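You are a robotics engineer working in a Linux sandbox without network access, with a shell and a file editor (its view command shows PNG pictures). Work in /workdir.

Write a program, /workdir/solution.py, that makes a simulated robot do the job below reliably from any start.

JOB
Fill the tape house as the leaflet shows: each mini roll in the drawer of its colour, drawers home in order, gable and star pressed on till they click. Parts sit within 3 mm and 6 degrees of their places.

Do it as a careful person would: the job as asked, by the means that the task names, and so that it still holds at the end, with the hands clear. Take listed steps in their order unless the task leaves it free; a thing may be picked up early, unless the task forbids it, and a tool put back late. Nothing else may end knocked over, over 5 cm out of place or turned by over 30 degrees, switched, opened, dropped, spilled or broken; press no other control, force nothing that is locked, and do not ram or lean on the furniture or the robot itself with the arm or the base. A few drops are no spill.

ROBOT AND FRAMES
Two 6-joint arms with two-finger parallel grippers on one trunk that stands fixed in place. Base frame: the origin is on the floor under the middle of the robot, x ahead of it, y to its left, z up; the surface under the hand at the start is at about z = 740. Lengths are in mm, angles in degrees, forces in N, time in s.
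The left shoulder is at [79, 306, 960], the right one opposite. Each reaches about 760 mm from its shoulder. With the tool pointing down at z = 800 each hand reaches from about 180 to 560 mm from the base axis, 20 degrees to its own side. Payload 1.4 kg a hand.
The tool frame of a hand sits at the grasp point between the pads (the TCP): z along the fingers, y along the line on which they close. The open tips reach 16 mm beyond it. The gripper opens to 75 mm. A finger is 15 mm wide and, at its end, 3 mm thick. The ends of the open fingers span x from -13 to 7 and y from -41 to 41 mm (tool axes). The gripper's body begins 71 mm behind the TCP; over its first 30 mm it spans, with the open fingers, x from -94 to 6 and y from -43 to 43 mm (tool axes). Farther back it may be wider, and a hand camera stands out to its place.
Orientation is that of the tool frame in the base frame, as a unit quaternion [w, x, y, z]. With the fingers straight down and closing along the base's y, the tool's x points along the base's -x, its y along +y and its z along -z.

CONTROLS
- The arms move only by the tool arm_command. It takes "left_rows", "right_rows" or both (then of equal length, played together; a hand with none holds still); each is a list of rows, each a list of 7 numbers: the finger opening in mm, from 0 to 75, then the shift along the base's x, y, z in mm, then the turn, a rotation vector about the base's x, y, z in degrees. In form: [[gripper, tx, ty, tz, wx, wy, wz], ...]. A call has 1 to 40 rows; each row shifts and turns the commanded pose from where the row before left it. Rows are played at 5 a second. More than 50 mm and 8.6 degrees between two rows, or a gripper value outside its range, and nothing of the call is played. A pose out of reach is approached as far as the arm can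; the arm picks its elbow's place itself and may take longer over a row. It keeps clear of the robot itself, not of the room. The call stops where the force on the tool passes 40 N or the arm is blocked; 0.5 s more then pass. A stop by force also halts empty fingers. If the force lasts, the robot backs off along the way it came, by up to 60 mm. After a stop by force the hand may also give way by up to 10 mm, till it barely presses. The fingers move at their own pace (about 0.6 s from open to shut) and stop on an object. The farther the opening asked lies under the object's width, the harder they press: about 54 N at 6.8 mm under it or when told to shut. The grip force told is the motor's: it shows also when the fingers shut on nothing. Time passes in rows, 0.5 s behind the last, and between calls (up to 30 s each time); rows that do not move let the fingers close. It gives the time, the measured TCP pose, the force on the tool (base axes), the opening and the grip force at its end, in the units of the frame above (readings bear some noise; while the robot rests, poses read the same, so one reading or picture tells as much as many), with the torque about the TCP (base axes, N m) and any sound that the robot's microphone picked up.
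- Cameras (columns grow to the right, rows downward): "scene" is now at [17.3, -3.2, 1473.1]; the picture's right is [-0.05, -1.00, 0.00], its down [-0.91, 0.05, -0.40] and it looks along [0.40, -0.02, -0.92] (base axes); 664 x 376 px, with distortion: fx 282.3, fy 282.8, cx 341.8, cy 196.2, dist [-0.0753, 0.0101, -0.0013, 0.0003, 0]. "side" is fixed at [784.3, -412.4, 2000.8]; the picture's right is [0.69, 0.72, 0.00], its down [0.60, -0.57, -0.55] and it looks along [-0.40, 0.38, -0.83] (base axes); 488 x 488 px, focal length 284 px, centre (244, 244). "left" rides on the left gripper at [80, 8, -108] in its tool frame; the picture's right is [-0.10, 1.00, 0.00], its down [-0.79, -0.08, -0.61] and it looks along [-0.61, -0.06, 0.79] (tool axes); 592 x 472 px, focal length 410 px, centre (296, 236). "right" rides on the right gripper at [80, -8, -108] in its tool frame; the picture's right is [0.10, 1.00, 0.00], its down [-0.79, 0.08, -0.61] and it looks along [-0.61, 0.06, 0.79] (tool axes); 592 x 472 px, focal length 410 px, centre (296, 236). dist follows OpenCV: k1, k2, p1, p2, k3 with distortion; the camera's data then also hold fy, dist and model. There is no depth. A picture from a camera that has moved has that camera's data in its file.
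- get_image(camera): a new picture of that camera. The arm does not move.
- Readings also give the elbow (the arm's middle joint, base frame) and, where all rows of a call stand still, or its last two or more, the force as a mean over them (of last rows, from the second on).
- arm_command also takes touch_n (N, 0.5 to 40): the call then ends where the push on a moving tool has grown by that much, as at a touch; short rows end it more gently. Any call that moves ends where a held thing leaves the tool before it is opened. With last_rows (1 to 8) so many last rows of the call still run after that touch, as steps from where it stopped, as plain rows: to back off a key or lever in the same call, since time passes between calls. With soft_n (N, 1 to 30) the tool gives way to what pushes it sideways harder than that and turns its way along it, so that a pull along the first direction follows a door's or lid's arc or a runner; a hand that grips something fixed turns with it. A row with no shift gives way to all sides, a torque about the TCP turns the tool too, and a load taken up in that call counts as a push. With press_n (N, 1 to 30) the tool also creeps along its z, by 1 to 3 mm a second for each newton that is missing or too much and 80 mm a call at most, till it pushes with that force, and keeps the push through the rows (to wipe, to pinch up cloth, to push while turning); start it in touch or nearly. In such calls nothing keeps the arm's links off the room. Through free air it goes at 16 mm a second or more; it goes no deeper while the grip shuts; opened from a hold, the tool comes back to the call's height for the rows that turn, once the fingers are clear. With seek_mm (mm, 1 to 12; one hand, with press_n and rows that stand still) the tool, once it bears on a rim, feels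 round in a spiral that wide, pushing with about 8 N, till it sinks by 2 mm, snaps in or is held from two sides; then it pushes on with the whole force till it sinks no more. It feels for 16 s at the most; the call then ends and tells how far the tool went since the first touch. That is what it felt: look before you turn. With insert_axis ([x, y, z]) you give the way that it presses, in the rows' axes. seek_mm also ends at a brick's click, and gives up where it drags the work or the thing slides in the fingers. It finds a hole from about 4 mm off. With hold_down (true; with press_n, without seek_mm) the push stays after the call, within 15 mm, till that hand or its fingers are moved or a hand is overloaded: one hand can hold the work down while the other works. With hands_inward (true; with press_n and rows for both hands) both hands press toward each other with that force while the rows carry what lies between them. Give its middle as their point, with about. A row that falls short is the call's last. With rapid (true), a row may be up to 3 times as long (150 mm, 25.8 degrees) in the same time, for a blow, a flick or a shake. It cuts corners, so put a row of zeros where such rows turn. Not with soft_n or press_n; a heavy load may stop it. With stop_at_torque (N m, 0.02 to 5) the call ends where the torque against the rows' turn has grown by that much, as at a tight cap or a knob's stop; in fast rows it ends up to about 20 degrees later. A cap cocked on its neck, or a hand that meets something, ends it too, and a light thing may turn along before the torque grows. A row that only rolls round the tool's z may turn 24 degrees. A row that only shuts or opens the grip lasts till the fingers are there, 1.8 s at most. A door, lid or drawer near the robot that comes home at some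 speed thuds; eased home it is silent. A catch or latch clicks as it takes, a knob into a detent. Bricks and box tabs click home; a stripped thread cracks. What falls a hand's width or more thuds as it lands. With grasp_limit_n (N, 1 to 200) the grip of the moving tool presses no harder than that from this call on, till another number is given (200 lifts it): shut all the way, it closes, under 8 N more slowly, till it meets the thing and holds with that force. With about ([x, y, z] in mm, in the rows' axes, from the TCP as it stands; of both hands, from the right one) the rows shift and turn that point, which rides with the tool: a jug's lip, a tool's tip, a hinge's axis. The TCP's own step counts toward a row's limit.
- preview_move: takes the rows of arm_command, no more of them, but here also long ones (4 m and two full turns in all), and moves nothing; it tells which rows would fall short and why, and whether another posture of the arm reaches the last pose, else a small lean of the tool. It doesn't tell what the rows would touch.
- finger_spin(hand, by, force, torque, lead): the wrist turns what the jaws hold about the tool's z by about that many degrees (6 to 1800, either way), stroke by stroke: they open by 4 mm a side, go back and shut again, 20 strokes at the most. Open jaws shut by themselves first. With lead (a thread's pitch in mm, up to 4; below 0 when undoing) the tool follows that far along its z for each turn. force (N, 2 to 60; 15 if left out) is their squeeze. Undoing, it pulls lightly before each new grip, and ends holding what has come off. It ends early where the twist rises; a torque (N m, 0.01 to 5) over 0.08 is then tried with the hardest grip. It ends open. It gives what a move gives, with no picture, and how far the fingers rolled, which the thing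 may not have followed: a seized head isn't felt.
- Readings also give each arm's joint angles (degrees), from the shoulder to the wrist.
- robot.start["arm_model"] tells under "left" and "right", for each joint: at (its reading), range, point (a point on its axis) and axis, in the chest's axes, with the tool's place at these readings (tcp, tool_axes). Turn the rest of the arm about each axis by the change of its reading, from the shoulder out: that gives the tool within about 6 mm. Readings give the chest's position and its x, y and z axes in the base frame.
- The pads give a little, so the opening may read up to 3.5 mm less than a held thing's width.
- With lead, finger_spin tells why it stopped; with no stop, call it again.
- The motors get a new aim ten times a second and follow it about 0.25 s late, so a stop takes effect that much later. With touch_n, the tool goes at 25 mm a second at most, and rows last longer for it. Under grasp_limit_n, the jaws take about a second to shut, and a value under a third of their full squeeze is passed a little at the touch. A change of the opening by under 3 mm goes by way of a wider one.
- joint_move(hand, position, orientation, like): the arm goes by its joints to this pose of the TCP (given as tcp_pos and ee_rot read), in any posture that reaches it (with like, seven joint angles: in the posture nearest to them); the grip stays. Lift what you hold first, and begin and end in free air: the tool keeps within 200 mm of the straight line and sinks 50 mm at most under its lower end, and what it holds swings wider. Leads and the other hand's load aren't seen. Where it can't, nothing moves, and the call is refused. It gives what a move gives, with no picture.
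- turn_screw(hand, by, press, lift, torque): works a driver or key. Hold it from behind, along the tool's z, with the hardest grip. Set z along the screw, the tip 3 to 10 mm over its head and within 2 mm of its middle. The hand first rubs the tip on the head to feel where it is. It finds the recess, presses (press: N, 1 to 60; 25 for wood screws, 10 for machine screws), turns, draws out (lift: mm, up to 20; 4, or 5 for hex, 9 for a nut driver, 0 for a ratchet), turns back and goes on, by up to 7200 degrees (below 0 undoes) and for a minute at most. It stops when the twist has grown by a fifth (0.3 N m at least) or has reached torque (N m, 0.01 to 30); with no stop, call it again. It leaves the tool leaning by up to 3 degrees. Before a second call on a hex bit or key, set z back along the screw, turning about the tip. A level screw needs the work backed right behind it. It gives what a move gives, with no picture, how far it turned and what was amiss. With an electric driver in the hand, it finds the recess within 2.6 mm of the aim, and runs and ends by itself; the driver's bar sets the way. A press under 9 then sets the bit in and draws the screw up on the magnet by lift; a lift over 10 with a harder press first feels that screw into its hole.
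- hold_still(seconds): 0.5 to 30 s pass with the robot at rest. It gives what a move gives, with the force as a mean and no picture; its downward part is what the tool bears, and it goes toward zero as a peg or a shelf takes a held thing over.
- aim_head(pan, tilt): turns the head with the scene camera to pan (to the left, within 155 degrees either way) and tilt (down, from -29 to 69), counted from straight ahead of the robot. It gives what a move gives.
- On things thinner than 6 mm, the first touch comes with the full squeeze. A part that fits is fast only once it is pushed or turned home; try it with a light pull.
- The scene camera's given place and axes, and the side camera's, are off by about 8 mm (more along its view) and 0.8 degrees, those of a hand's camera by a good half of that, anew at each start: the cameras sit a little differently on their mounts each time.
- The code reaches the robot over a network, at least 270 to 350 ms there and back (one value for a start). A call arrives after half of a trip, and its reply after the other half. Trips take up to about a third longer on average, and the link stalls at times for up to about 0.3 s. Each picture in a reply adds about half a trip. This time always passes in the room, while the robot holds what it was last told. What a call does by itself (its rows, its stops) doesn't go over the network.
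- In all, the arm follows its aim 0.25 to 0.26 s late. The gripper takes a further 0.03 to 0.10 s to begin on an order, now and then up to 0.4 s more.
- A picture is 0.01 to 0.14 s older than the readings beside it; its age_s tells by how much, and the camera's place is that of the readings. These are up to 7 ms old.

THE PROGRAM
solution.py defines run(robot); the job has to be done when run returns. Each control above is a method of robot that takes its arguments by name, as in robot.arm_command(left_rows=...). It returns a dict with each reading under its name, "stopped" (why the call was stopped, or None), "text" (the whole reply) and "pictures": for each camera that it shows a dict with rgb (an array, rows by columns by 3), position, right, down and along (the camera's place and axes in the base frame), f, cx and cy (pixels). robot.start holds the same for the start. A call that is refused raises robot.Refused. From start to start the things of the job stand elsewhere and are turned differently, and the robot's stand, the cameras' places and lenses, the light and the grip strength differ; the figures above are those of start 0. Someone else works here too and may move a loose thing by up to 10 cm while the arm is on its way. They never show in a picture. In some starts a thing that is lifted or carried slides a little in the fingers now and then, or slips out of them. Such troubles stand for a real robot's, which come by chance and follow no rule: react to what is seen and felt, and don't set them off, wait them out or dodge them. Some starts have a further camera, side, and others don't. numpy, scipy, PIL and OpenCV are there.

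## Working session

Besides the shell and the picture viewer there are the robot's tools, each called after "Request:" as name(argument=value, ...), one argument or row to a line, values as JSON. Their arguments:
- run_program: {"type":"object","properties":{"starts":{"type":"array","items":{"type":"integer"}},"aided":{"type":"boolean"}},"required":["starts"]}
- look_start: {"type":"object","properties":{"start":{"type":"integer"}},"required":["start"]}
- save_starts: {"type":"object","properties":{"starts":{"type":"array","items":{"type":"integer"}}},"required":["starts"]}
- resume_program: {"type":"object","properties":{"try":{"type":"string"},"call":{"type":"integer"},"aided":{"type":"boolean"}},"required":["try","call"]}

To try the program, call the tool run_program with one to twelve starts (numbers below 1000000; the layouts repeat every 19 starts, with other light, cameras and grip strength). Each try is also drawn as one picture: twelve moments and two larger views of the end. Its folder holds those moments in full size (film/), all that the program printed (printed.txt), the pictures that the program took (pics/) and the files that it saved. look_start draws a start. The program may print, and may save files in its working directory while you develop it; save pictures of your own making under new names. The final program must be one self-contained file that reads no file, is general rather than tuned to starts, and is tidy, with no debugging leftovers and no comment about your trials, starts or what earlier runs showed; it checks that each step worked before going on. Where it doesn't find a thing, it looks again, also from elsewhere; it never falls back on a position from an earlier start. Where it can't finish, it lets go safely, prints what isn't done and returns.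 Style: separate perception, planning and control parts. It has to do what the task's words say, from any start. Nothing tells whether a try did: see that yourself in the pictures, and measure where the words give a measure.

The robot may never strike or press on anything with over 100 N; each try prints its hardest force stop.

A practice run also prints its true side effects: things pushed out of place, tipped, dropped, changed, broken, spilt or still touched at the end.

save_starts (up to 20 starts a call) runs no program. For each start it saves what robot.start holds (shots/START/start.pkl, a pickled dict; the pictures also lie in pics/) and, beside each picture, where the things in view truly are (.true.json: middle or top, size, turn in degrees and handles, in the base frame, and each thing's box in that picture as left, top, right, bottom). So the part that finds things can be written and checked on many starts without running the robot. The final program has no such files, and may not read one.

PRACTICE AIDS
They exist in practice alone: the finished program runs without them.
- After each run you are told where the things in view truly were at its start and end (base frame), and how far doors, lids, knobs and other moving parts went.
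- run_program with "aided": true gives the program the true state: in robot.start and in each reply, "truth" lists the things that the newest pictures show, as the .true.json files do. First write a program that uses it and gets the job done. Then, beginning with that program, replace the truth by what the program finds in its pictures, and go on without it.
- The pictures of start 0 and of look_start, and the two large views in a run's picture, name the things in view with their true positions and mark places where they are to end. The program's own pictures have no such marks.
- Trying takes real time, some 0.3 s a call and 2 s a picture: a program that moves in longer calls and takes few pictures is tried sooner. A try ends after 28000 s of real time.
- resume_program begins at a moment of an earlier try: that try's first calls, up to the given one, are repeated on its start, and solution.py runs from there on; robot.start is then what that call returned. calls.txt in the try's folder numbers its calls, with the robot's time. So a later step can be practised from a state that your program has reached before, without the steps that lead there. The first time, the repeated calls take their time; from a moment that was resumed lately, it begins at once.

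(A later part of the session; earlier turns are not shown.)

View /workdir/v/a.png

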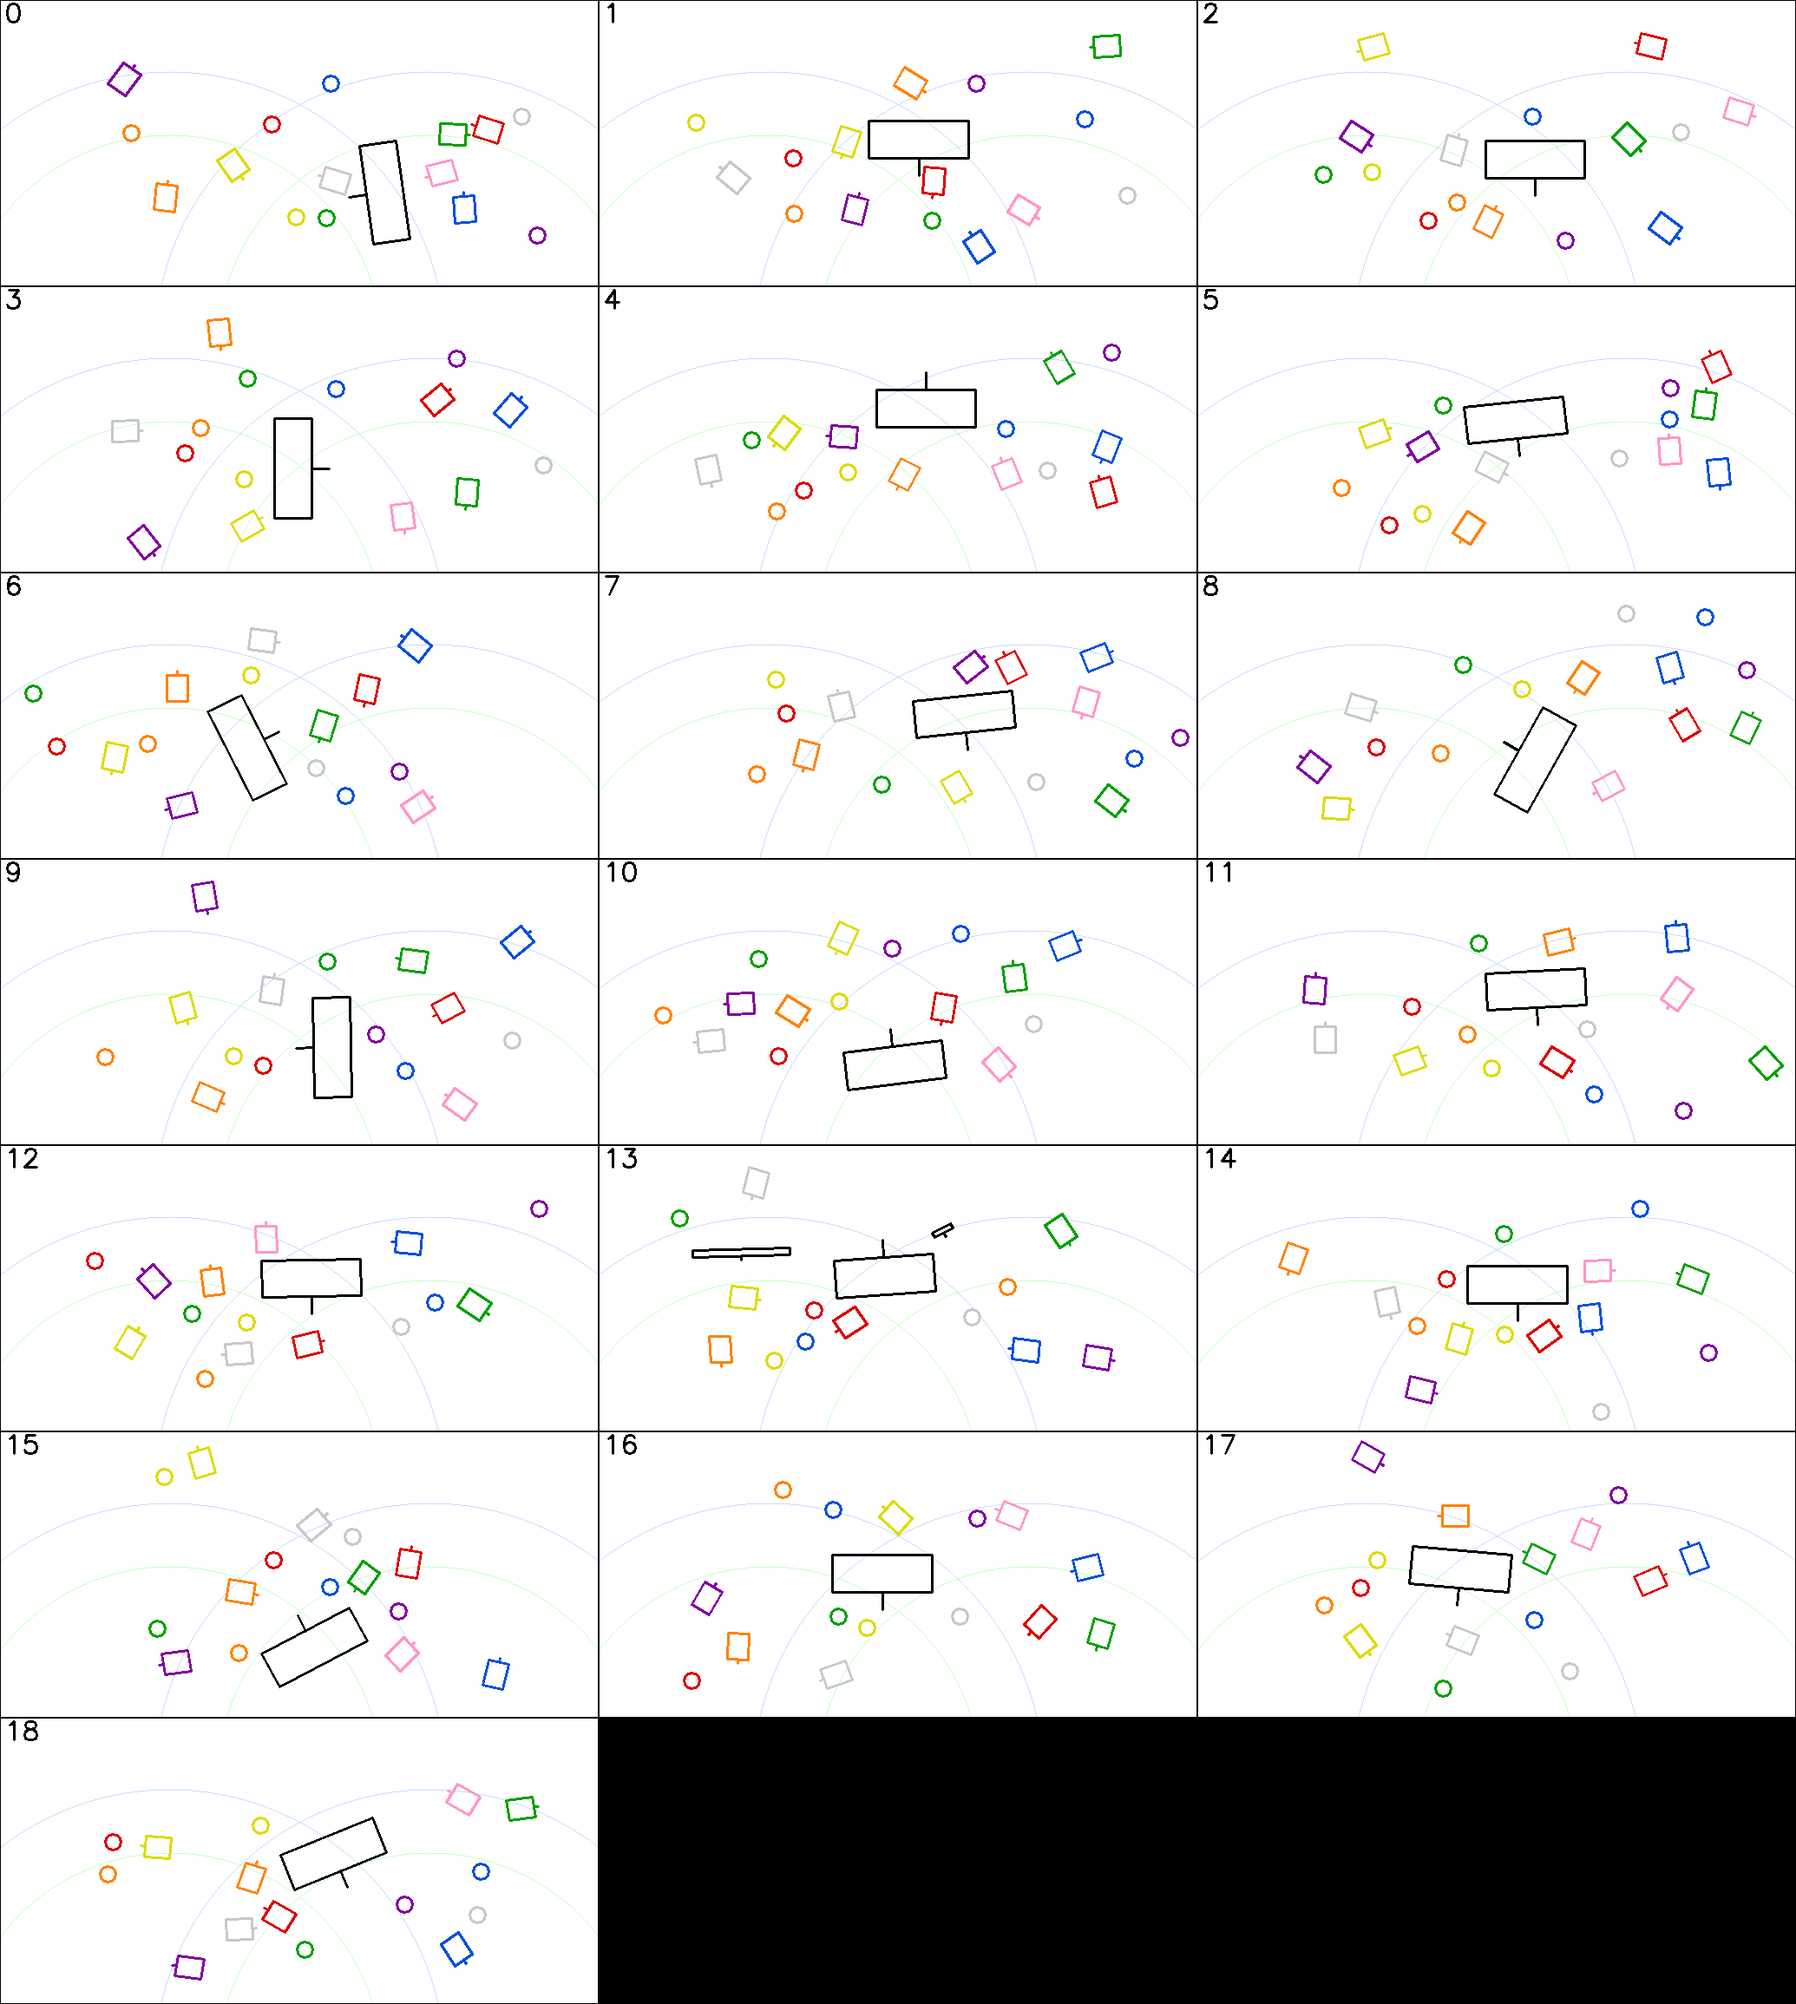

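```bash
cd /workdir; cat dev/c6.py dev/c7.py dev/c2.py; df -h /workdir | tail -1; du -sh runs; cat runs/006_start13/calls.txt | head -12; cat runs/006_start13/printed.txt | cut -c1-400 | head -30
```

```text
# colour + knob statistics
exec(open('/workdir/dev/lib.py').read())
out=[];kn=[];cs=[]
KP=np.flatnonzero(DRAWER.points[:,0]<-25)
TG=box(np.arange(260,800,30),np.arange(-600,600,30),[740])
for run in sorted(glob.glob('runs/00[45]_*')):
    st=int(run.split('start')[1]);import json
    full=max((json.load(open(f))['things'] for f in glob.glob(f'shots/{st}/pics/*.true.json')),key=len)
    ids={}
    for n in('little drawer','mini roll'):
        for k,t in enumerate([t for t in full if t['name']==n]): ids[tuple(t['centre'])]=k
    for i,p in enumerate(load(run)[:22]):
        if not p.cam or p.cam[2]<.38 or p.cam[1]<3: continue
        C=p.cam[0];Ci=inverse(C);mount=Chain(1 if p.hand=='left' else -1,(0,0,960)).mount
        hand=hand_parts(inverse(mount),p.w);scr=hand+[(HOUSE,Ci@tpose(t)) for t in p.truth if 'house' in t['name']]
        Q=carry(Ci,TG);c=p.at(p.rgb,p.pixels(Q[p.sees(Q,scr)])).astype(float);c=c[c.max(1)<250]
        if len(c)<10: continue
        L=np.log(c+8);wb=np.median(L-L.mean(1,keepdims=True),0)
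        hid=p.silhouettes(hand,14)
        if '004' in run and i<8:
          for sh in(ROLL,DRAWER,HOUSE):
            F=FINDERS[sh];cand=F.candidates(p,C,hid,12)
            for c0,sc in zip(cand,F.last): cs.append((NAME[sh],sc,min([gap(c1,tpose(t)) for t in p.truth if KIND[t['name']] is sh for c1 in F.twins(c0)]+[99])<7))
        for t in p.truth:
            if tuple(t['centre']) not in ids: continue
            sh=KIND[t['name']];s=Sighting(p,sh,Ci@tpose(t),np.diag([1,1,1,.3,.3,1])**2,scr)
            if s.support<.45 or s.share<.3 or np.linalg.norm(s.pose[:3,3])>600: continue
            col=s.colour()
            if col is not None: out.append((st,NAME[sh],ids[tuple(t['centre'])],col,wb,np.median(L.mean(1))))
            if sh is DRAWER:
                row=[]
                for k in range(4):
                    M=s.pose@turn('z',90.*k);Pn=carry(M,sh.points[KP]);u,n,ln=p.lines(Pn,sh.directions[KP]@M[:3,:3].T);v=p.sees(Pn,scr+[(sh,M)])&(ln>.25)
                    e=0
                    if v.any(): o,cl=p.edge_offsets(u[v],n[v],2);e=(cl/(1+o**2)**2).sum()
                    Pn=carry(M,[(-32.5,0,18.5),(-32.5,2.5,18),(-32.5,-2.5,18),(-35.8,0,13),(-35.8,2,15),(-35.8,-2,15)]);v2=p.sees(Pn,scr+[(sh,M)])
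                    kc=np.median(np.log(p.at(p.rgb,p.pixels(Pn[v2]))+8.),0)-wb if v2.any() else np.full(3,np.nan)
                    row.append((v.sum(),e,kc[0]-kc[1],kc[1]-kc[2]))
                kn.append((ids[tuple(t['centre'])],row))
pickle.dump((out,kn,cs),open('dev/c6.pkl','wb'))
import pickle,numpy as np,cv2
np.set_printoptions(precision=2,suppress=True,linewidth=200)
out,kn,cs=pickle.load(open('dev/c6.pkl','rb'))
BGR=[(0,0,220),(150,150,150),(0,160,0),(0,220,220),(220,80,0),(0,130,255),(160,0,130),(200,150,255)]
im=np.full((520,1400,3),255,np.uint8)
for st,n,k,c,wb,l in out:
    c=c-wb;cv2.circle(im,(int(150+(c[0]-c[1])*170+470*(n=='roll')),int(340-(c[1]-c[2])*150)),2,BGR[k],-1)
for k,row in kn:
    for j,(nv,e,a,b) in enumerate(row):
        if a==a: cv2.circle(im,(int(1100+a*200),int(340-b*180)),2,(0,0,255) if j==0 else (200,100,0),-1)
cv2.imwrite('v/a.png',im)
for n in('drawer','roll'):
    print(n,*[(np.median([(c-wb)[:2]-(c-wb)[1:] for _,m,j,c,wb,l in out if m==n and j==k] or [[0,0]],0)) for k in range(8)])
R=np.array([r for k,r in kn]);m=R[...,0]>5
print('knob edge true',np.percentile((R[:,0,1]/np.maximum(1,R[:,0,0]))[m[:,0]],[2,10,50,90]),'false',np.percentile((R[:,1:,1]/np.maximum(1,R[:,1:,0]))[m[:,1:]],[50,90,98]),m[:,0].mean())
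print('wood',np.nanpercentile(R[:,0,2:],[5,50,95],axis=0))
for n in('roll','drawer','house'): print(n,'true',np.percentile([s for m,s,t in cs if m==n and t],[2,10,25,50]),'false',np.percentile([s for m,s,t in cs if m==n and not t],[50,75,90,98]))
print(*[np.median([wb for s,_,_,_,wb,_ in out if s==st],0) for st in sorted({o[0] for o in out})])
# finder / sighting statistics with true cameras
exec(open('/workdir/dev/lib.py').read())
out=[];tt={}
for run in sys.argv[1:]:
    for i,p in enumerate(load(run)):
        if not p.cam or p.cam[2]<.38 or p.cam[1]<3: continue
        C=p.cam[0];Ci=inverse(C);mount=Chain(1 if p.hand=='left' else -1,(0,0,960)).mount
        hand=hand_parts(inverse(mount),p.w);hid=p.silhouettes(hand,14)
        tr=[(KIND[t['name']],tpose(t),k) for k,t in enumerate(p.truth)]
        for sh,F in FINDERS.items():
            t0=time.process_time();cs=F.candidates(p,C,hid,10 if sh in(ROLL,DRAWER) else 3);t1=time.process_time()
            for rank,c in enumerate(cs):
                sp=np.diag([2,2,.7,.3,.3,4 if sh is DRAWER else .01 if sh is ROLL else 2])**2
                if sh not in(ROLL,DRAWER): sp=np.diag([5,8,1,.3,.3,3])**2
                ss=[Sighting(p,sh,Ci@T,sp,hand) for T in(F.twins(c) if sh is not DRAWER else [c])];s=max(ss,key=lambda s:s.evidence)
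                W=C@s.pose;d=[gap(W,T) for k,T,_ in tr if k is sh]
                out.append((NAME[sh],run[5:],i,rank,s.support,s.share,np.linalg.norm(s.pose[:3,3]),min(d) if d else -1,W[0,3],W[1,3],yaw_of(W),min(x.support for x in ss)))
            tt.setdefault(NAME[sh],[]).append((t1-t0,time.process_time()-t1))
print({k:np.mean(v,0).round(3).tolist() for k,v in tt.items()})
pickle.dump(out,open('dev/c2.pkl','wb'))
for n in('roll','drawer','house'):
    A=np.array([o[3:] for o in out if o[0]==n]);A=A[A[:,2]>.25];ok=A[:,4]<5
    print(n,'true',np.histogram(A[ok,1],np.arange(0,1.01,.1))[0],'false',np.histogram(A[~ok,1],np.arange(0,1.01,.1))[0],'err',np.percentile(A[ok,4],[50,90,99]))
np.set_printoptions(precision=2)
for n in('fholder','fblock','leaflet'):
    for o in sorted([o for o in out if o[0]==n and o[1]==sys.argv[1][5:]],key=lambda o:-o[4]*min(o[5],.3))[:9]: print(n,o[2],np.array(o[3:]))
/dev/vda        252G  1.7G   80G   3% /
222M	runs
1 3.4 s arm_command
2 3.8 s get_image
3 5.9 s arm_command
4 7.4 s arm_command
5 7.8 s get_image
6 10.8 s arm_command
7 11.1 s get_image
8 12.8 s arm_command
9 14.7 s arm_command
10 15.1 s get_image
11 17.5 s arm_command
12 18.6 s arm_command
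nofit
go left [602. 211. 800.] err [-4.5  1.1  3.4] [-0.2  0.3 -0. ] F [-4.7, 1.0, 0.4] w 0.0 None [] t 5.9 2.0s
go left [602. 211. 763.] err [3.6 0.  9.7] [-0.5 -1.   0.1] F [0.6, 1.8, 1.3] w 0.0 None [] t 7.4 2.1s
go left [602. 261. 763.] err [  2.4 -10.6   0.9] [-1.3 -0.5 -0.3] F [4.8, -2.3, -0.1] w 0.0 None [] t 10.8 3.2s
t: 10.8
left_tcp_pos: [604.4, 250.4, 763.9]
left_ee_rot: [0.221, 0.0, 0.975, -0.012]
left_ft_force: [4.8, -2.3, -0.1]
left_wrist_torque: [0.0, 0.05, 0.0]
left_gripper_width: 0.0
left_grip_force: 40.5
left_joint angles: [5.0, 59.9, 0.0, 65.5, 29.1, 90.8, 4.8]
left_elbow: [305.9, 279.8, 1094.0]
right_tcp_pos: [279.9, -444.5, 984.5]
right_ee_rot: [-0.001, 0.003, 1.0, -0.007]
right_ft_force: [0.1, -0.2, 0.4]
right_wrist_torque: [-0.02, 0.01, 0.0]
right_gripper_width: 75.4
right_grip_force: 0.0
right_joint angles: [-28.3, 6.0, 0.0, 97.2, 76.5, 90.7, -27.9]
right_elbow: [101.8, -321.8, 1220.5]
left joints allow a turn about the tool's z of: [120.0, -110.0]
chest position: [-0.1, -0.0, 960.1]
chest axes: [[1.0, 0.0, 0.0], [0.0, 1.0, 0.0], [0.0, 0.0, 1.0]]
go left [602. 261. 763.] err [  2.4 -10.4   1. ] [-1.3 -0.5 -0.3] F [5.4, -2.9, -0.7] w 0.0 None [] t 12.8 3.1s
go left [602. 241. 870.] err [ -4.4   2.5 -12.3] [ 0.   1.3 -0.1] F [-1.7, 2.0, -2.6] w 0.0 None [] t 14.7 2.3s
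```

```bash
cd /workdir/dev; python3 - <<'E'
import re
p='src/30_kinematics.py';s=open(p).read()
a=s.index('    def camera_rates(self):');b=s.index('    def forget_wander')
s=s[:a]+'''    def rates(self):
        """The tool's step about the origin for a unit of each unknown."""
        frames = self.frames(self.joints, self.heading)
        twists = self.chain.twists(frames)
        block = np.hstack([twists, twists * self.chain.loads(self.joints), step_map(pose(self.chain.shoulder)),
                           np.zeros((6, 6)), step_map(frames[-1])])
        return self.estimate.columns(self.slot, block)

    def mount_rates(self):
        """The same for the camera, as far as it does not move with the tool."""
        return self.estimate.columns(self.slot[self.MOUNT], step_map(self.camera))

'''+s[b:]
s=s.replace('''        self.opening = MAX_OPENING

''','''        self.opening = MAX_OPENING
        self.known = None, None

''').replace('''        return self.frames(self.joints, self.heading)[-1]
''','''        state = self.joints.tobytes(), self.faults.tobytes()
        if state != self.known[0]:
            self.known = state, self.frames(self.joints, self.heading)[-1]
        return self.known[1]
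''')
open(p,'w').write(s)
p='src/40_vision.py';s=open(p).read()
s=s.replace("        self.last = []\n","").replace("                self.last.append(best[rows[k], columns[k]])\n","")
s=s.replace("def __init__(self, shape, level, symmetry, cell, yaw_step):","def __init__(self, shape, level, symmetry, cell, yaw_step, least_score, most):")
s=s.replace("        self.yaws = np.arange(0.0, symmetry","        self.least_score, self.most = least_score, most\n        self.yaws = np.arange(0.0, symmetry")
s=s.replace("def candidates(self, picture, camera, hidden, most):","def candidates(self, picture, camera, hidden):").replace("(best > 0.14)","(best > self.least_score)").replace("found[:most]","found[:self.most]")
a=s.index("FINDERS = {")
s=s[:a]+'''FINDERS = {ROLL: Finder(ROLL, 15.0, 0, 2.0, 0, 0.4, 7), DRAWER: Finder(DRAWER, 26.0, 90, 2.0, 10.0, 0.3, 7),
           HOUSE: Finder(HOUSE, 94.0, 180, 4.0, 4.0, 0.12, 4),
           FULL_HOLDER: Finder(FULL_HOLDER, 16.0, 180, 4.0, 4.0, 0.14, 3),
           FULL_BLOCK: Finder(FULL_BLOCK, 18.0, 180, 2.5, 10.0, 0.14, 4),
           LEAFLET: Finder(LEAFLET, 0.0, 180, 6.0, 3.0, 0.14, 2)}
'''
s=s.replace('''    def colour(self):
''','''    def measurement(self, guess):
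        """As a linear measurement of the step from a guess: its rates, its value and its noise."""
        values, vectors = np.linalg.eigh(self.information)
        roots, vectors = np.sqrt(values[values > 1e-3]), vectors[:, values > 1e-3].T
        rates = roots[:, None] * vectors
        value = rates @ to_step(inverse(guess) @ self.pose) + vectors @ self.pull / roots
        floor = np.repeat([0.15, 10.0 / self.shape.solids.radius], 3)
        return rates, value, EDGE_NOISE ** 2 * np.eye(len(roots)) + rates * floor ** 2 @ rates.T

    def knob_votes(self):
        """How well a drawer's knob shows on each of its four sides, from the present front on."""
        votes = np.zeros(4)
        knob = DRAWER.points[:, 0] < -25
        for k, place in enumerate(self.pose @ turn("z", 90.0 * np.arange(4))):
            points = carry(place, DRAWER.points[knob])
            pixels, normals, length = self.picture.lines(points, DRAWER.directions[knob] @ place[:3, :3].T)
            shown = self.picture.sees(points, [*self.screens, (DRAWER, place)]) & (length > 0.25)
            if shown.sum() > 3:
                offsets, clarity = self.picture.edge_offsets(pixels[shown], normals[shown], 2 * self.coarseness)
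                votes[k] = (clarity / (1 + (offsets / self.coarseness) ** 2) ** 2 - 0.25).sum()
        return votes

    def colour(self):
''')
s=s.replace('''        self.support = self.evidence = 0.0
        self.shown = self.find_shown()''','''        self.support = self.evidence = 0.0
        self.distance = np.linalg.norm(carry(guess, shape.solids.centre))
        self.coarseness = max(1.0, 0.4 * picture.focal / self.distance)
        self.shown = self.find_shown()''').replace('''        coarseness = max(1.0, 0.4 * self.picture.focal / self.pose[2, 3])
''','''        coarseness = self.coarseness
''')
s=s.replace("CLEAR_EDGE = 0.03\n","CLEAR_EDGE = 0.03\nEDGE_NOISE = 1.2\n")
open(p,'w').write(s)
p='src/20_shapes.py';s=open(p).read()
s=s.replace('''def seated(stand, part, seat):
    """A stand and the part that sits in it, as one shape."""
    lines = [(stand.points, stand.directions), (carry(seat, part.points), part.directions)]
    return Shape([*stand.solids.corners, *(carry(seat, c) for c in part.solids.corners)], lines=lines)
''','''def joined(*parts):
    """Shapes, each with its shift, as one shape."""
    return Shape([carry(place, corners) for shape, place in parts for corners in shape.solids.corners],
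                 lines=[(carry(place, shape.points), shape.directions) for shape, place in parts])
''').replace('''FULL_HOLDER, FULL_BLOCK = seated(HOLDER, GABLE, GABLE_IN_HOLDER), seated(BLOCK, STAR, STAR_IN_BLOCK)
''','''FULL_HOLDER = joined((HOLDER, np.eye(4)), (GABLE, GABLE_IN_HOLDER))
FULL_BLOCK = joined((BLOCK, np.eye(4)), (STAR, STAR_IN_BLOCK))
STANDS = {FULL_HOLDER: (HOLDER, GABLE, GABLE_IN_HOLDER), FULL_BLOCK: (BLOCK, STAR, STAR_IN_BLOCK)}
''')
open(p,'w').write(s)
E
cat > src/45_estimate.py <<'E'
# =============================================================================
# Perception: one estimate of the arms' faults and of where all things are
# =============================================================================

class Estimate:
    """A Gaussian belief about all unknown numbers. A slot is the index array of some of them."""

    def __init__(self):
        self.mean, self.spread = np.zeros(0), np.zeros((0, 0))

    def add(self, mean, deviations):
        slot = len(self.mean) + np.arange(len(mean))
        self.mean = np.r_[self.mean, mean]
        self.spread = np.pad(self.spread, (0, len(mean)))
        self.loosen(slot, deviations)
        return slot

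    def loosen(self, slot, deviations):
        self.spread[slot, slot] += np.square(deviations)

    def fade(self, slot, kept, deviations):
        self.mean[slot] *= kept
        self.spread[slot] *= kept
        self.spread[:, slot] *= kept
        self.loosen(slot, deviations)

    def columns(self, slot, block):
        rates = np.zeros((len(block), len(self.mean)))
        rates[:, slot] = block
        return rates

    def doubt(self, rates):
        return rates @ self.spread @ rates.T

    def surprise(self, rates, miss, noise):
        return miss @ np.linalg.solve(self.doubt(rates) + noise, miss)

    def absorb(self, rates, miss, noise):
        shared = rates @ self.spread
        gain = np.linalg.solve(shared @ rates.T + noise, shared).T
        self.mean += gain @ miss
        self.spread -= gain @ shared
        self.spread = (self.spread + self.spread.T) / 2


def sliding(level, yaw):
    """The deviations of a thing that may have slid over the table."""
    return np.array([level, level, 0.0, 0.0, 0.0, yaw])


def floating(way, angle):
    """The deviations of a thing that may have moved in any way."""
    return np.repeat([way, angle], 3).astype(float)


class Thing:
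    """Something that stands on the table, or whose bearer is another thing or an arm."""

    def __init__(self, shape, estimate, slot):
        self.shape, self.estimate, self.slot = shape, estimate, slot
        self.name = None
        self.bearer, self.seat = None, np.eye(4)
        self.tints, self.knob_votes = [], np.zeros(4)
        self.sighting = None
        self.seen = self.missed = 0

    def put(self, bearer, seat, deviations):
        self.bearer, self.seat = bearer, seat
        self.estimate.fade(self.slot, 0.0, deviations)

    def put_on_table(self, place, deviations):
        self.put(None, upright(*place[:2, 3], TABLE, yaw_of(place)), deviations)

    def loosen(self, deviations):
        self.estimate.loosen(self.slot, deviations * (1, 1, 1, 1, 1, self.shape is not ROLL))

    def spin(self, angle):
        """Renames the sides of a thing that looks the same when turned by this angle."""
        spun = turn("z", angle)
        change = step_map(inverse(spun))
        self.seat = self.seat @ spun
        self.estimate.mean[self.slot] = change @ self.estimate.mean[self.slot]
        self.estimate.spread[self.slot] = change @ self.estimate.spread[self.slot]
        self.estimate.spread[:, self.slot] = self.estimate.spread[:, self.slot] @ change.T
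        self.knob_votes = np.roll(self.knob_votes, -round(angle / 90))

    @property
    def place(self):
        """The pose in the bearer's frame."""
        return self.seat @ from_step(self.estimate.mean[self.slot])

    @property
    def pose(self):
        return self.bearer.pose @ self.place if self.bearer else self.place

    @property
    def root(self):
        """What it moves with: itself, a thing on the table or an arm."""
        return self.bearer.root if isinstance(self.bearer, Thing) else self.bearer or self

    @property
    def tint(self):
        return np.median(self.tints, axis=0) if self.tints else np.zeros(2)

    def rates(self):
        own = self.estimate.columns(self.slot, step_map(self.pose))
        return own + self.bearer.rates() if self.bearer else own
E
cat > src/50_world.py <<'E'
# =============================================================================
# Perception: the things on the table, followed from picture to picture
# =============================================================================

# Colours as log(red / green) and log(green / blue), in the order of COLOURS.
TINTS = {DRAWER: np.array([(0.94, 0.10), (0.06, 0.10), (-0.42, 0.58), (0.27, 1.08),
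                           (-0.25, -0.49), (0.63, 0.74), (0.35, -0.53), (0.59, -0.13)]),
         ROLL: np.array([(0.81, 0.12), (0.06, 0.05), (-0.39, 0.56), (0.09, 0.73),
                         (-0.26, -0.38), (0.36, 0.69), (0.32, -0.43), (0.40, -0.10)])}
LEAST_SUPPORT = {ROLL: 0.52, DRAWER: 0.46, HOUSE: 0.42, FULL_HOLDER: 0.5, FULL_BLOCK: 0.4, LEAFLET: 0.5,
                 HOLDER: 0.4, BLOCK: 0.4, GABLE: 0.4, STAR: 0.4}
TABLE_SPOTS = box(np.arange(240, 830, 25), np.arange(-675, 651, 25), [TABLE + 12])


class View:
    """A picture, the arm that took it, and the things that have been recognised in it."""

    def __init__(self, world, arm, picture):
        self.world, self.arm, self.picture = world, arm, picture
        self.found = []

    def hands(self):
        back = inverse(self.arm.camera)
        return [part for arm in self.world.arms for part in hand_parts(back @ arm.pose, arm.opening)]

    def screens(self, but=None):
        back = inverse(self.arm.camera)
        return self.hands() + [(thing.shape, back @ thing.pose) for thing in self.world.things
                               if thing is not but and not thing.missed]

    def guess(self, thing):
        return inverse(self.arm.camera) @ thing.pose

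    def rates(self, thing):
        """A thing's step in its own frame, as the camera sees it, for a unit of each unknown."""
        return step_map(inverse(thing.pose)) @ (thing.rates() - self.arm.rates() - self.arm.mount_rates())

    def doubt(self, thing):
        return self.world.estimate.doubt(self.rates(thing))

    def measurement(self, thing, sighting):
        rates, miss, noise = sighting.measurement(self.guess(thing))
        return rates @ self.rates(thing), miss, noise

    def coverage(self, thing):
        """About how many pixels of a thing's edges lie in the picture."""
        points = carry(self.guess(thing), thing.shape.points[::3])
        inside = self.picture.sees(points, ()) & (points[:, 2] < SIGHT + 100)
        return thing.shape.solids.radius * (inside * self.picture.focal / points[:, 2]).mean()

    @functools.cached_property
    def white(self):
        """The tint of the table, which is nearly grey."""
        points = carry(inverse(self.arm.camera), TABLE_SPOTS)
        points = points[self.picture.sees(points, self.screens())]
        colours = self.picture.at(self.picture.rgb, self.picture.pixels(points)) if len(points) else np.zeros((0, 3))
        colours = colours[colours.max(axis=1) < 250]
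        return np.median(-np.diff(np.log(colours + 8.0)), axis=0) if len(colours) > 10 else np.zeros(2)


class World:
    """Keeps the list of things, and brings it up to date with each picture."""

    def __init__(self):
        self.estimate = Estimate()
        self.arms, self.things, self.spare_slots = [], [], []
        self.unseen = np.ones(len(TABLE_SPOTS))

    def create(self, shape):
        slot = self.spare_slots.pop() if self.spare_slots else self.estimate.add(np.zeros(6), np.zeros(6))
        self.things.append(Thing(shape, self.estimate, slot))
        return self.things[-1]

    def remove(self, thing):
        for borne in self.borne_by(thing):
            self.remove(borne)
        self.things.remove(thing)
        self.spare_slots.append(thing.slot)

    def borne_by(self, bearer):
        return [thing for thing in self.things if thing.bearer is bearer]

    def of(self, shape):
        return [thing for thing in self.things if thing.shape is shape]

    def observe(self, arm, picture, wanted=()):
        """Follows the known things in a picture, and searches it for things of the wanted shapes."""
        view = View(self, arm, picture)
        arm.forget_wander()
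        for thing in self.things:
            thing.sighting = None
        sizes = {thing: view.coverage(thing) for thing in self.things}
        for thing in sorted(self.things, key=sizes.get, reverse=True)[:10]:
            if sizes[thing] > 3:
                self.follow(view, thing)
        for shape in wanted:
            self.discover(view, shape)
        if wanted:
            points = carry(inverse(arm.camera), TABLE_SPOTS)
            self.unseen[covered(picture, points, view.screens())] *= 0.25
        for thing in list(self.things):
            if thing in self.things and not thing.name and not thing.bearer and thing.missed >= min(3, thing.seen):
                self.remove(thing)
        return view

    def calibrate(self, arm, picture):
        """Learns how the camera sits on its mount, from where the empty fingers show."""
        shape = joined(*((FINGERS[side], shift(y=side * arm.opening / 2)) for side in FINGERS))
        rates = -step_map(inverse(arm.pose)) @ arm.mount_rates()
        guess = inverse(arm.mount)
        sighting = Sighting(picture, shape, guess, self.estimate.doubt(rates), ())
        if sighting.support > 0.4:
            own, miss, noise = sighting.measurement(guess)
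            self.estimate.absorb(own @ rates, miss, noise)
        return sighting.support > 0.4

    def follow(self, view, thing):
        guess, doubt, screens = view.guess(thing), view.doubt(thing), view.screens(but=thing)
        if np.trace(doubt[:2, :2]) > 12.0 ** 2:
            return
        sighting = Sighting(view.picture, thing.shape, guess, doubt, screens)
        if sighting.share < 0.12:
            return
        least = LEAST_SUPPORT[thing.shape]
        plain = sighting.share > 0.3 and sighting.distance < 0.85 * SIGHT
        if plain and sighting.support < least + 0.08 and thing.bearer is None:
            slid = sliding(4.0, 4.0 * (thing.shape is not ROLL))
            second = Sighting(view.picture, thing.shape, guess, doubt + np.diag(slid ** 2), screens)
            if second.support > max(least, sighting.support + 0.1):
                sighting = second
                thing.loosen(slid)
        if sighting.support < (least - 0.05 if plain else least):
            thing.missed += plain
            return
        if self.estimate.surprise(*view.measurement(thing, sighting)) > 30:
            if not plain:
                return
            self.estimate.loosen(view.arm.slot[ArmModel.WANDER], 2 * ArmModel.WANDER_SPREAD)
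            thing.loosen(floating(0.7, 0.7) if thing.bearer else sliding(1.0, 1.0))
        self.accept(view, thing, sighting)

    def accept(self, view, thing, sighting):
        self.estimate.absorb(*view.measurement(thing, sighting))
        thing.sighting, thing.seen, thing.missed = sighting, thing.seen + 1, 0
        view.found.append(thing)
        if thing.root is not thing:
            return
        colour = sighting.colour() if thing.shape in TINTS else None
        if colour is not None and sighting.share > 0.25:
            thing.tints.append(-np.diff(colour) - view.white)
        if thing.shape is DRAWER:
            thing.knob_votes += sighting.knob_votes()
            thing.spin(90 * thing.knob_votes.argmax())

    def discover(self, view, shape):
        finder, picture = FINDERS[shape], view.picture
        hidden = picture.silhouettes(view.hands(), 12)
        hidden |= picture.silhouettes([(thing.shape, view.guess(thing)) for thing in view.found], 2)
        back = inverse(view.arm.camera)
        for candidate in back @ np.reshape(finder.candidates(picture, view.arm.camera, hidden), (-1, 4, 4)):
            place = self.on_table(view.arm.camera, candidate, finder)
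            if any(overlapping(shape, place, other.shape, other.pose) for other in view.found):
                continue
            thing = self.create(shape)
            sighting = self.first_sighting(view, thing, place, finder)
            if sighting is None:
                self.remove(thing)
                continue
            self.accept(view, thing, sighting)
            if shape in STANDS:
                thing.shape, part, seat = STANDS[shape]
                view.found.append(self.create(part))
                view.found[-1].put(thing, seat, floating(0.3, 0.3))
            self.identify(view, thing)
            if shape not in TINTS:
                break

    @staticmethod
    def on_table(camera, seen, finder):
        """The pose on the table that shows its outline where a pose in the camera's frame does."""
        place = camera @ seen @ finder.middle
        ray = carry(place, (0, 0, finder.level)) - camera[:3, 3]
        spot = camera[:3, 3] + ray * (TABLE + finder.level - camera[2, 3]) / ray[2]
        return upright(*spot[:2], TABLE, yaw_of(place)) @ inverse(finder.middle)

    def first_sighting(self, view, thing, place, finder):
        """Fits a newly created thing near a candidate's place; None unless it plainly is there."""
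        shape, tries = thing.shape, []
        screens = view.hands() + [(other.shape, view.guess(other)) for other in self.things if other is not thing
                                  and not other.missed and (other in view.found or other.shape is not shape)]
        loose = sliding(150.0, 0.0 if shape is ROLL else 0.5 * finder.yaws[1])
        for twin in finder.twins(place)[:1 if shape in TINTS else 2]:
            if shape is LEAFLET and abs(yaw_of(twin)) > 45:
                continue
            thing.put(None, twin, loose)
            doubt, guess = view.doubt(thing), view.guess(thing)
            middle = finder.middle @ shift(z=finder.level)
            ray = (guess @ middle)[:3, 3] @ guess[:3, :3]
            across = np.linalg.svd(ray[None])[2][1:] @ step_map(inverse(middle))[:3]
            noise = (0.8 * finder.cell) ** 2 * np.eye(2)
            doubt -= doubt @ across.T @ np.linalg.solve(across @ doubt @ across.T + noise, across @ doubt)
            tries.append((Sighting(view.picture, shape, guess, doubt, screens), twin))
        if not tries:
            return None
        sighting, twin = max(tries, key=lambda one: one[0].support * one[0].evidence)
        if sighting.support < LEAST_SUPPORT[shape] or sighting.share < 0.3:
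            return None
        thing.put(None, self.on_table(view.arm.camera, sighting.pose, finder), loose * (1, 1, 1, 1, 1, 3))
        return sighting if self.estimate.surprise(*view.measurement(thing, sighting)) < 25 else None

    def identify(self, view, new):
        """If a discovered thing is one that is already listed, that one takes its place."""
        others = [thing for thing in self.of(new.shape) if thing is not new]
        if new.shape in TINTS:
            others.sort(key=lambda thing: np.linalg.norm(thing.tint - new.tint))
            others = others[:1] if others and others[0].name else [
                thing for thing in others if np.linalg.norm(thing.tint - new.tint) < 0.3]
        for old in others:
            if old in view.found and old.name:
                view.found.remove(new)
                self.remove(new)
                return
            if old not in view.found and (self.merge(old, new) or old.name or new.shape not in TINTS):
                old.slot, new.slot = new.slot, old.slot
                old.bearer, old.seat, old.knob_votes = None, new.seat, new.knob_votes
                old.sighting, old.seen, old.missed = new.sighting, old.seen + 1, 0
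                old.tints += new.tints
                self.remove(new)
                view.found[:] = [old if thing is new else thing for thing in view.found if thing in (*self.things, new)]
                return

    def merge(self, old, new):
        """Takes two things as standing at the same place, if that is believable."""
        rates = (step_map(pose(-new.pose[:3, 3])) @ (new.rates() - old.rates()))[:2]
        measurement = rates, (old.pose - new.pose)[:2, 3], 1.5 ** 2 * np.eye(2)
        if old.bearer or self.estimate.surprise(*measurement) > 16:
            return False
        self.estimate.absorb(*measurement)
        new.knob_votes += np.roll(old.knob_votes, -round((yaw_of(new.pose) - yaw_of(old.pose)) / 90))
        if new.shape is DRAWER:
            new.spin(90 * new.knob_votes.argmax())
        return True

    def colour_matches(self, shape):
        """The things of a shape by their colours' names, as far as they have been found."""
        things = self.of(shape)
        costs = np.array([np.linalg.norm(TINTS[shape] - thing.tint, axis=1) ** 2 + 0.02 / thing.seen
                          for thing in things]).reshape(-1, len(COLOURS))
        return {COLOURS[k]: things[i] for i, k in zip(*linear_sum_assignment(costs)) if costs[i, k] < 0.35 ** 2}


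def covered(picture, points, screens):
    """Which spots on the table a picture shows well enough to find a thing there."""
    pixels = picture.pixels(points)
    margin = 30 * picture.focal / points[:, 2:].clip(20)
    inside = ((pixels > margin) & (pixels < picture.size - margin)).all(axis=1) & (points[:, 2] < 0.85 * SIGHT)
    return inside & picture.sees(points, screens)


def overlapping(shape, place, other_shape, other_place):
    """Whether two things could not both stand where they do."""
    points = carry(inverse(other_place) @ place, shape.skin)
    return other_shape.bulk.distance(points).min() < -5.0
E
```

```text
(no output)
```

```bash
cd /workdir/dev; cat > d1.py <<'E'
# offline: world on old survey logs
exec(open('/workdir/dev/lib.py').read())
import json
def truth(st):
    return max((json.load(open(f))['things'] for f in glob.glob(f'/workdir/shots/{st%19}/pics/*.true.json')),key=len)
def report(W,T):
    for sh in(DRAWER,ROLL):
        M=W.colour_matches(sh);tr=[tpose(t) for t in T if KIND[t['name']] is sh]
        print(NAME[sh],len(W.of(sh)),*['%s:%s'%(c[:3],'%.0f,%.0f,%.0f'%(*(M[c].pose-tr[k])[:2,3],wrap(yaw_of(M[c].pose)-yaw_of(tr[k]))*(sh is DRAWER)) if c in M and k<len(tr) else 'ok' if c in M else '--') for k,c in enumerate(COLOURS)])
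    print(*['%s %.0f,%.0f,%.0f s%d'%(NAME[t.shape],*t.pose[:2,3],yaw_of(t.pose),t.seen) for t in W.things if t.shape not in TINTS and not t.bearer],'| true house %.0f,%.0f,%.0f'%(*tpose(T[0])[:2,3],yaw_of(tpose(T[0]))),sep='; ')
if __name__=='__main__':
  for run in sys.argv[1:]:
    P=load(run);W=World();A={h:ArmModel(h,(0,0,960),W.estimate) for h in('left','right')};W.arms=list(A.values());t0=time.process_time();cal=set()
    for p in P:
        for h,a in A.items(): a.read(a.chain.sharpen(np.delete(p.st[h+'_joint angles'],2),p.st[h+'_tcp_pos']),p.st[h+'_gripper_width'])
        a=A[p.hand]
        if (p.hand,round(p.w/30)) not in cal: cal.add((p.hand,round(p.w/30)));W.calibrate(a,p)
        have={t.shape for t in W.things}
        v=W.observe(a,p,[ROLL,DRAWER]+[s for s,k in((HOUSE,HOUSE),(FULL_HOLDER,HOLDER),(FULL_BLOCK,BLOCK),(LEAFLET,LEAFLET)) if k not in have])
        if os.environ.get('V'): print(p.hand[0],len(v.found),len(W.things),to_step(inverse(a.camera)@p.cam[0]) if p.cam else '',sum(t.missed>0 for t in W.things))
    print(run,len(P),'cpu %.1f'%(time.process_time()-t0));report(W,truth(int(run.split('start')[1])))
    for a in W.arms: print(a.faults[:24])
E
cd ..; V=1 python3 dev/d1.py runs/004_start1
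```

```text
l 3 3 [-2.8  1.4  4.2 -0.5  0.2 -0.4] 0
r 4 7 [ 0.2  5.3  0.5  0.2 -0.1  0.1] 0
l 8 11 [ 0.9 -3.9  1.2 -0.5  0.1  0.1] 0
r 12 16 [ 2.6  1.8  0.9  0.1 -0.2  0.2] 0
l 9 16 [ 2.7 -1.   1.9 -0.2 -0.2  0.2] 0
r 6 18 [ 4.2  1.2  1.5  0.2 -0.3  0.1] 0
l 10 18 [ 2.3 -1.7 -0.2 -0.2  0.3 -0.3] 0
r 5 19 [-0.2  4.   4.8 -0.   1.   0.1] 0
l 8 21 [ 1.2 -2.1 -0.3 -0.2  0.2 -0.2] 0
r 7 21 [ 1.5  4.2  3.3  0.1  0.4 -0.3] 0
l 6 21 [ 0.2 -2.1 -1.2 -0.1  0.6 -0.3] 0
r 12 21 [-1.4  5.8  1.9  0.3  0.1 -0.4] 0
l 8 21 [ 3.1  1.9  1.3  0.2  0.  -0.3] 0
r 5 21 [-4.2  8.3  2.   1.1 -0.3 -0.4] 0
l 8 22 [ 4.5 -1.3 -1.9 -0.1  0.2 -0.3] 0
r 9 22 [-11.3   2.    2.3   0.2   0.6   0. ] 0
l 9 22 [-3.3  2.   5.2 -0.2  0.1 -0.1] 0
r 5 22 [2.1 5.9 6.  0.3 0.5 0.1] 0
l 10 22 [-0.6  0.5  3.5 -0.1  0.4 -0.1] 0
r 8 22 [ 2.5  6.2  6.   0.1  0.1 -0.2] 0
runs/004_start1 20 cpu 12.4
drawer 8 red:-8,1,1 whi:-6,1,-0 gre:-10,-2,-1 yel:-7,-0,-1 blu:-9,2,0 ora:-8,-0,-1 pur:-7,1,-1 pin:-9,1,0
roll 8 red:-7,0,-0 whi:-11,0,0 gre:-8,1,-0 yel:-6,0,0 blu:-10,1,0 ora:-6,1,0 pur:-8,1,-0 pin:ok
house 490,-47,-0 s10; block 555,-324,157 s8; holder 626,249,-1 s7; leaflet 723,-91,-1 s3; | true house 498,-48,0
[ 0.4  0.3 -0.8 -0.4  0.8  0.3  0.   0.   0.3  0.6  1.5  0.  -6.5  2.6  6.5 -0.1 -0.9 -0.  -2.5 -2.3  0.4 -0.3  0.2  0.2]
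[-0.4 -0.2  0.4 -0.6  0.7 -0.8  0.   0.1  0.2  0.5  0.8  0.  -8.   5.3  3.8 -0.  -1.3  0.  -0.9 -0.5  3.4  0.2 -0.3  0.8]
```

```bash
cd /workdir; (python3 dev/d1.py runs/004_start{0,3,4} > /tmp/o1 &  python3 dev/d1.py runs/004_start{6,7} runs/003_start2 > /tmp/o2; wait); cat /tmp/o1 /tmp/o2
```

```text
runs/004_start0 20 cpu 13.9
drawer 8 red:18,3,-0 whi:13,3,1 gre:16,3,0 yel:10,4,1 blu:17,2,0 ora:9,3,1 pur:8,7,1 pin:16,2,0
roll 8 red:13,5,0 whi:18,4,-0 gre:13,2,-0 yel:13,2,0 blu:15,5,-0 ora:8,6,-0 pur:18,1,-0 pin:ok
house 433,-204,98 s4; block 641,-314,168 s6; holder 668,208,1 s9; leaflet 738,-55,-2 s4; | true house 410,-157,-82
[-0.9 -0.1 -0.9 -1.3 -0.2 -1.7  0.   0.   0.2  0.5  1.5  0.   3.3 -2.2  5.   0.1 -0.6  0.  -1.2  0.7  5.2 -0.1 -0.1 -0.1]
[ 0.7 -0.1 -1.6 -2.6  0.2 -0.6  0.   0.1  0.2  0.6  1.1 -0.   1.3 -1.3  4.5 -0.1 -0.5  0.   0.2 -2.3  4.   0.6 -0.6  0.2]
runs/004_start3 20 cpu 11.0
drawer 8 red:12,27,2 whi:-10,24,1 gre:13,21,2 yel:-2,18,2 blu:17,26,2 ora:-3,31,2 pur:-9,16,2 pin:9,19,2
roll 8 red:-6,23,0 whi:19,22,0 gre:-2,28,0 yel:-- blu:3,27,0 ora:-5,24,-0 pur:13,30,-0 pin:ok
house 444,-5,92 s12; block 596,-175,-150 s8; holder 619,318,5 s8; leaflet 736,16,1 s4; | true house 440,-26,90
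[-1.5  0.7 -1.2  1.6  1.2 -1.   0.   0.   0.4  0.5  1.9 -0.   1.   9.6  6.6  0.1 -0.9 -0.  -1.8  2.1  2.1 -0.1  0.3  0.2]
[ 1.7 -1.3  0.2 -2.2  0.2 -0.8  0.   0.1  0.2  0.7  1.7 -0.   4.7 12.1  1.  -0.1 -0.8  0.  -0.1 -1.4  5.4 -0.5  0.1 -0.1]
runs/004_start4 20 cpu 17.4
drawer 8 red:4,2,0 whi:0,5,0 gre:4,4,1 yel:1,6,0 blu:5,3,0 ora:2,4,1 pur:1,5,0 pin:3,3,1
roll 9 red:1,5,0 whi:3,3,0 gre:1,6,0 yel:2,4,0 blu:3,4,0 ora:0,5,-0 pur:5,4,-0 pin:ok
block 649,-279,178 s6; holder 659,272,-1 s6; leaflet 715,-46,1 s1; | true house 619,-65,180
[ 0.5  0.5 -0.3 -2.1  3.1 -1.9  0.   0.   0.3  0.4  1.7  0.  -4.5 -1.   8.4 -0.3 -1.1  0.   1.  -2.6  4.9  0.1 -0.1 -0.1]
[ 0.6 -0.1 -0.4 -1.8  0.8  1.9  0.   0.1  0.3  0.9  1.9 -0.  -0.9  0.   7.9  0.1 -1.  -0.   1.9 -0.8  3.6 -0.2 -0.   0.1]
runs/004_start6 20 cpu 12.0
drawer 8 red:4,-5,-0 whi:5,-6,-0 gre:4,-5,-0 yel:6,-4,-1 blu:3,-6,0 ora:6,-4,-1 pur:5,-3,-1 pin:2,-4,-1
roll 8 red:7,-3,-0 whi:3,-4,0 gre:7,-3,-0 yel:4,-5,-0 blu:3,-4,-0 ora:6,-4,-0 pur:2,-4,-0 pin:ok
leaflet 765,153,1 s9; block 607,-54,5 s11; house 479,80,117 s9; holder 744,418,-24 s4; | true house 474,84,117
[ 0.4  0.7 -1.7 -2.   1.6 -1.2  0.   0.   0.3  0.3  1.7  0.  -5.5 -5.   5.3  0.1 -1.  -0.  -2.4  2.3 -4.8  0.2 -0.1  0.2]
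[-0.5  0.3 -0.7  2.3 -0.5  1.8  0.  -0.   0.3  0.8  1.7 -0.  15.4 -3.9  4.3 -0.3 -0.6  0.   0.3 -1.9 10.5 -0.6  0.4  0.2]
runs/004_start7 20 cpu 11.6
drawer 8 red:-2,3,0 whi:-3,3,-0 gre:-1,3,-0 yel:-1,3,1 blu:-2,3,0 ora:-3,3,0 pur:-2,3,-0 pin:-2,3,-0
roll 8 red:-1,3,-0 whi:-2,3,-0 gre:-1,3,0 yel:-1,3,-0 blu:-2,2,0 ora:-2,3,-0 pur:-2,3,0 pin:ok
leaflet 497,648,-0 s1; house 490,-154,6 s11; block 522,-325,-4 s8; holder 663,117,1 s5; | true house 493,-157,6
[-0.7  0.2 -0.8 -1.2 -1.5 -0.3  0.   0.1  0.3  0.6  1.6  0.  -6.8  4.   6.2  0.1 -1.   0.  -0.6 -1.5  5.6 -0.3 -0.2 -0.1]
[ 0.1  0.4 -0.2 -0.4  0.7 -1.4  0.   0.1  0.1  0.4  1.8 -0.  -3.   4.4  3.3  0.1 -1.2  0.  -1.9  1.5  1.7 -0.2 -0.2  0.1]
runs/003_start2 13 cpu 14.4
drawer 5 red:-- whi:-26,-19,-4 gre:-14,15,1 yel:-17,-31,-4 blu:-- ora:-31,-6,-4 pur:-10,-22,-3 pin:--
roll 7 red:-22,-8,0 whi:-12,16,-0 gre:-7,-15,-0 yel:-13,-17,-0 blu:-18,16,-0 ora:-27,-9,-0 pur:-- pin:ok
leaflet 852,-113,-7 s2; holder 630,176,-4 s2; house 716,-264,-90 s1; | true house 453,-89,0
[  1.1   0.1  -0.4   0.3  -1.   -0.3   0.    0.1   0.2   0.8   0.8  -0.  -13.4  -3.1   0.    0.5  -2.6   0.   -2.9   0.6  -1.1   0.1  -0.    0.4]
[ 0.8  0.3 -0.3  2.4 -1.1  2.4  0.   0.   0.   0.7  1.   0.  -5.6  1.4  1.4  0.2 -0.5  0.  -2.9 -0.3 -4.1 -0.  -0.2  0.3]
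```

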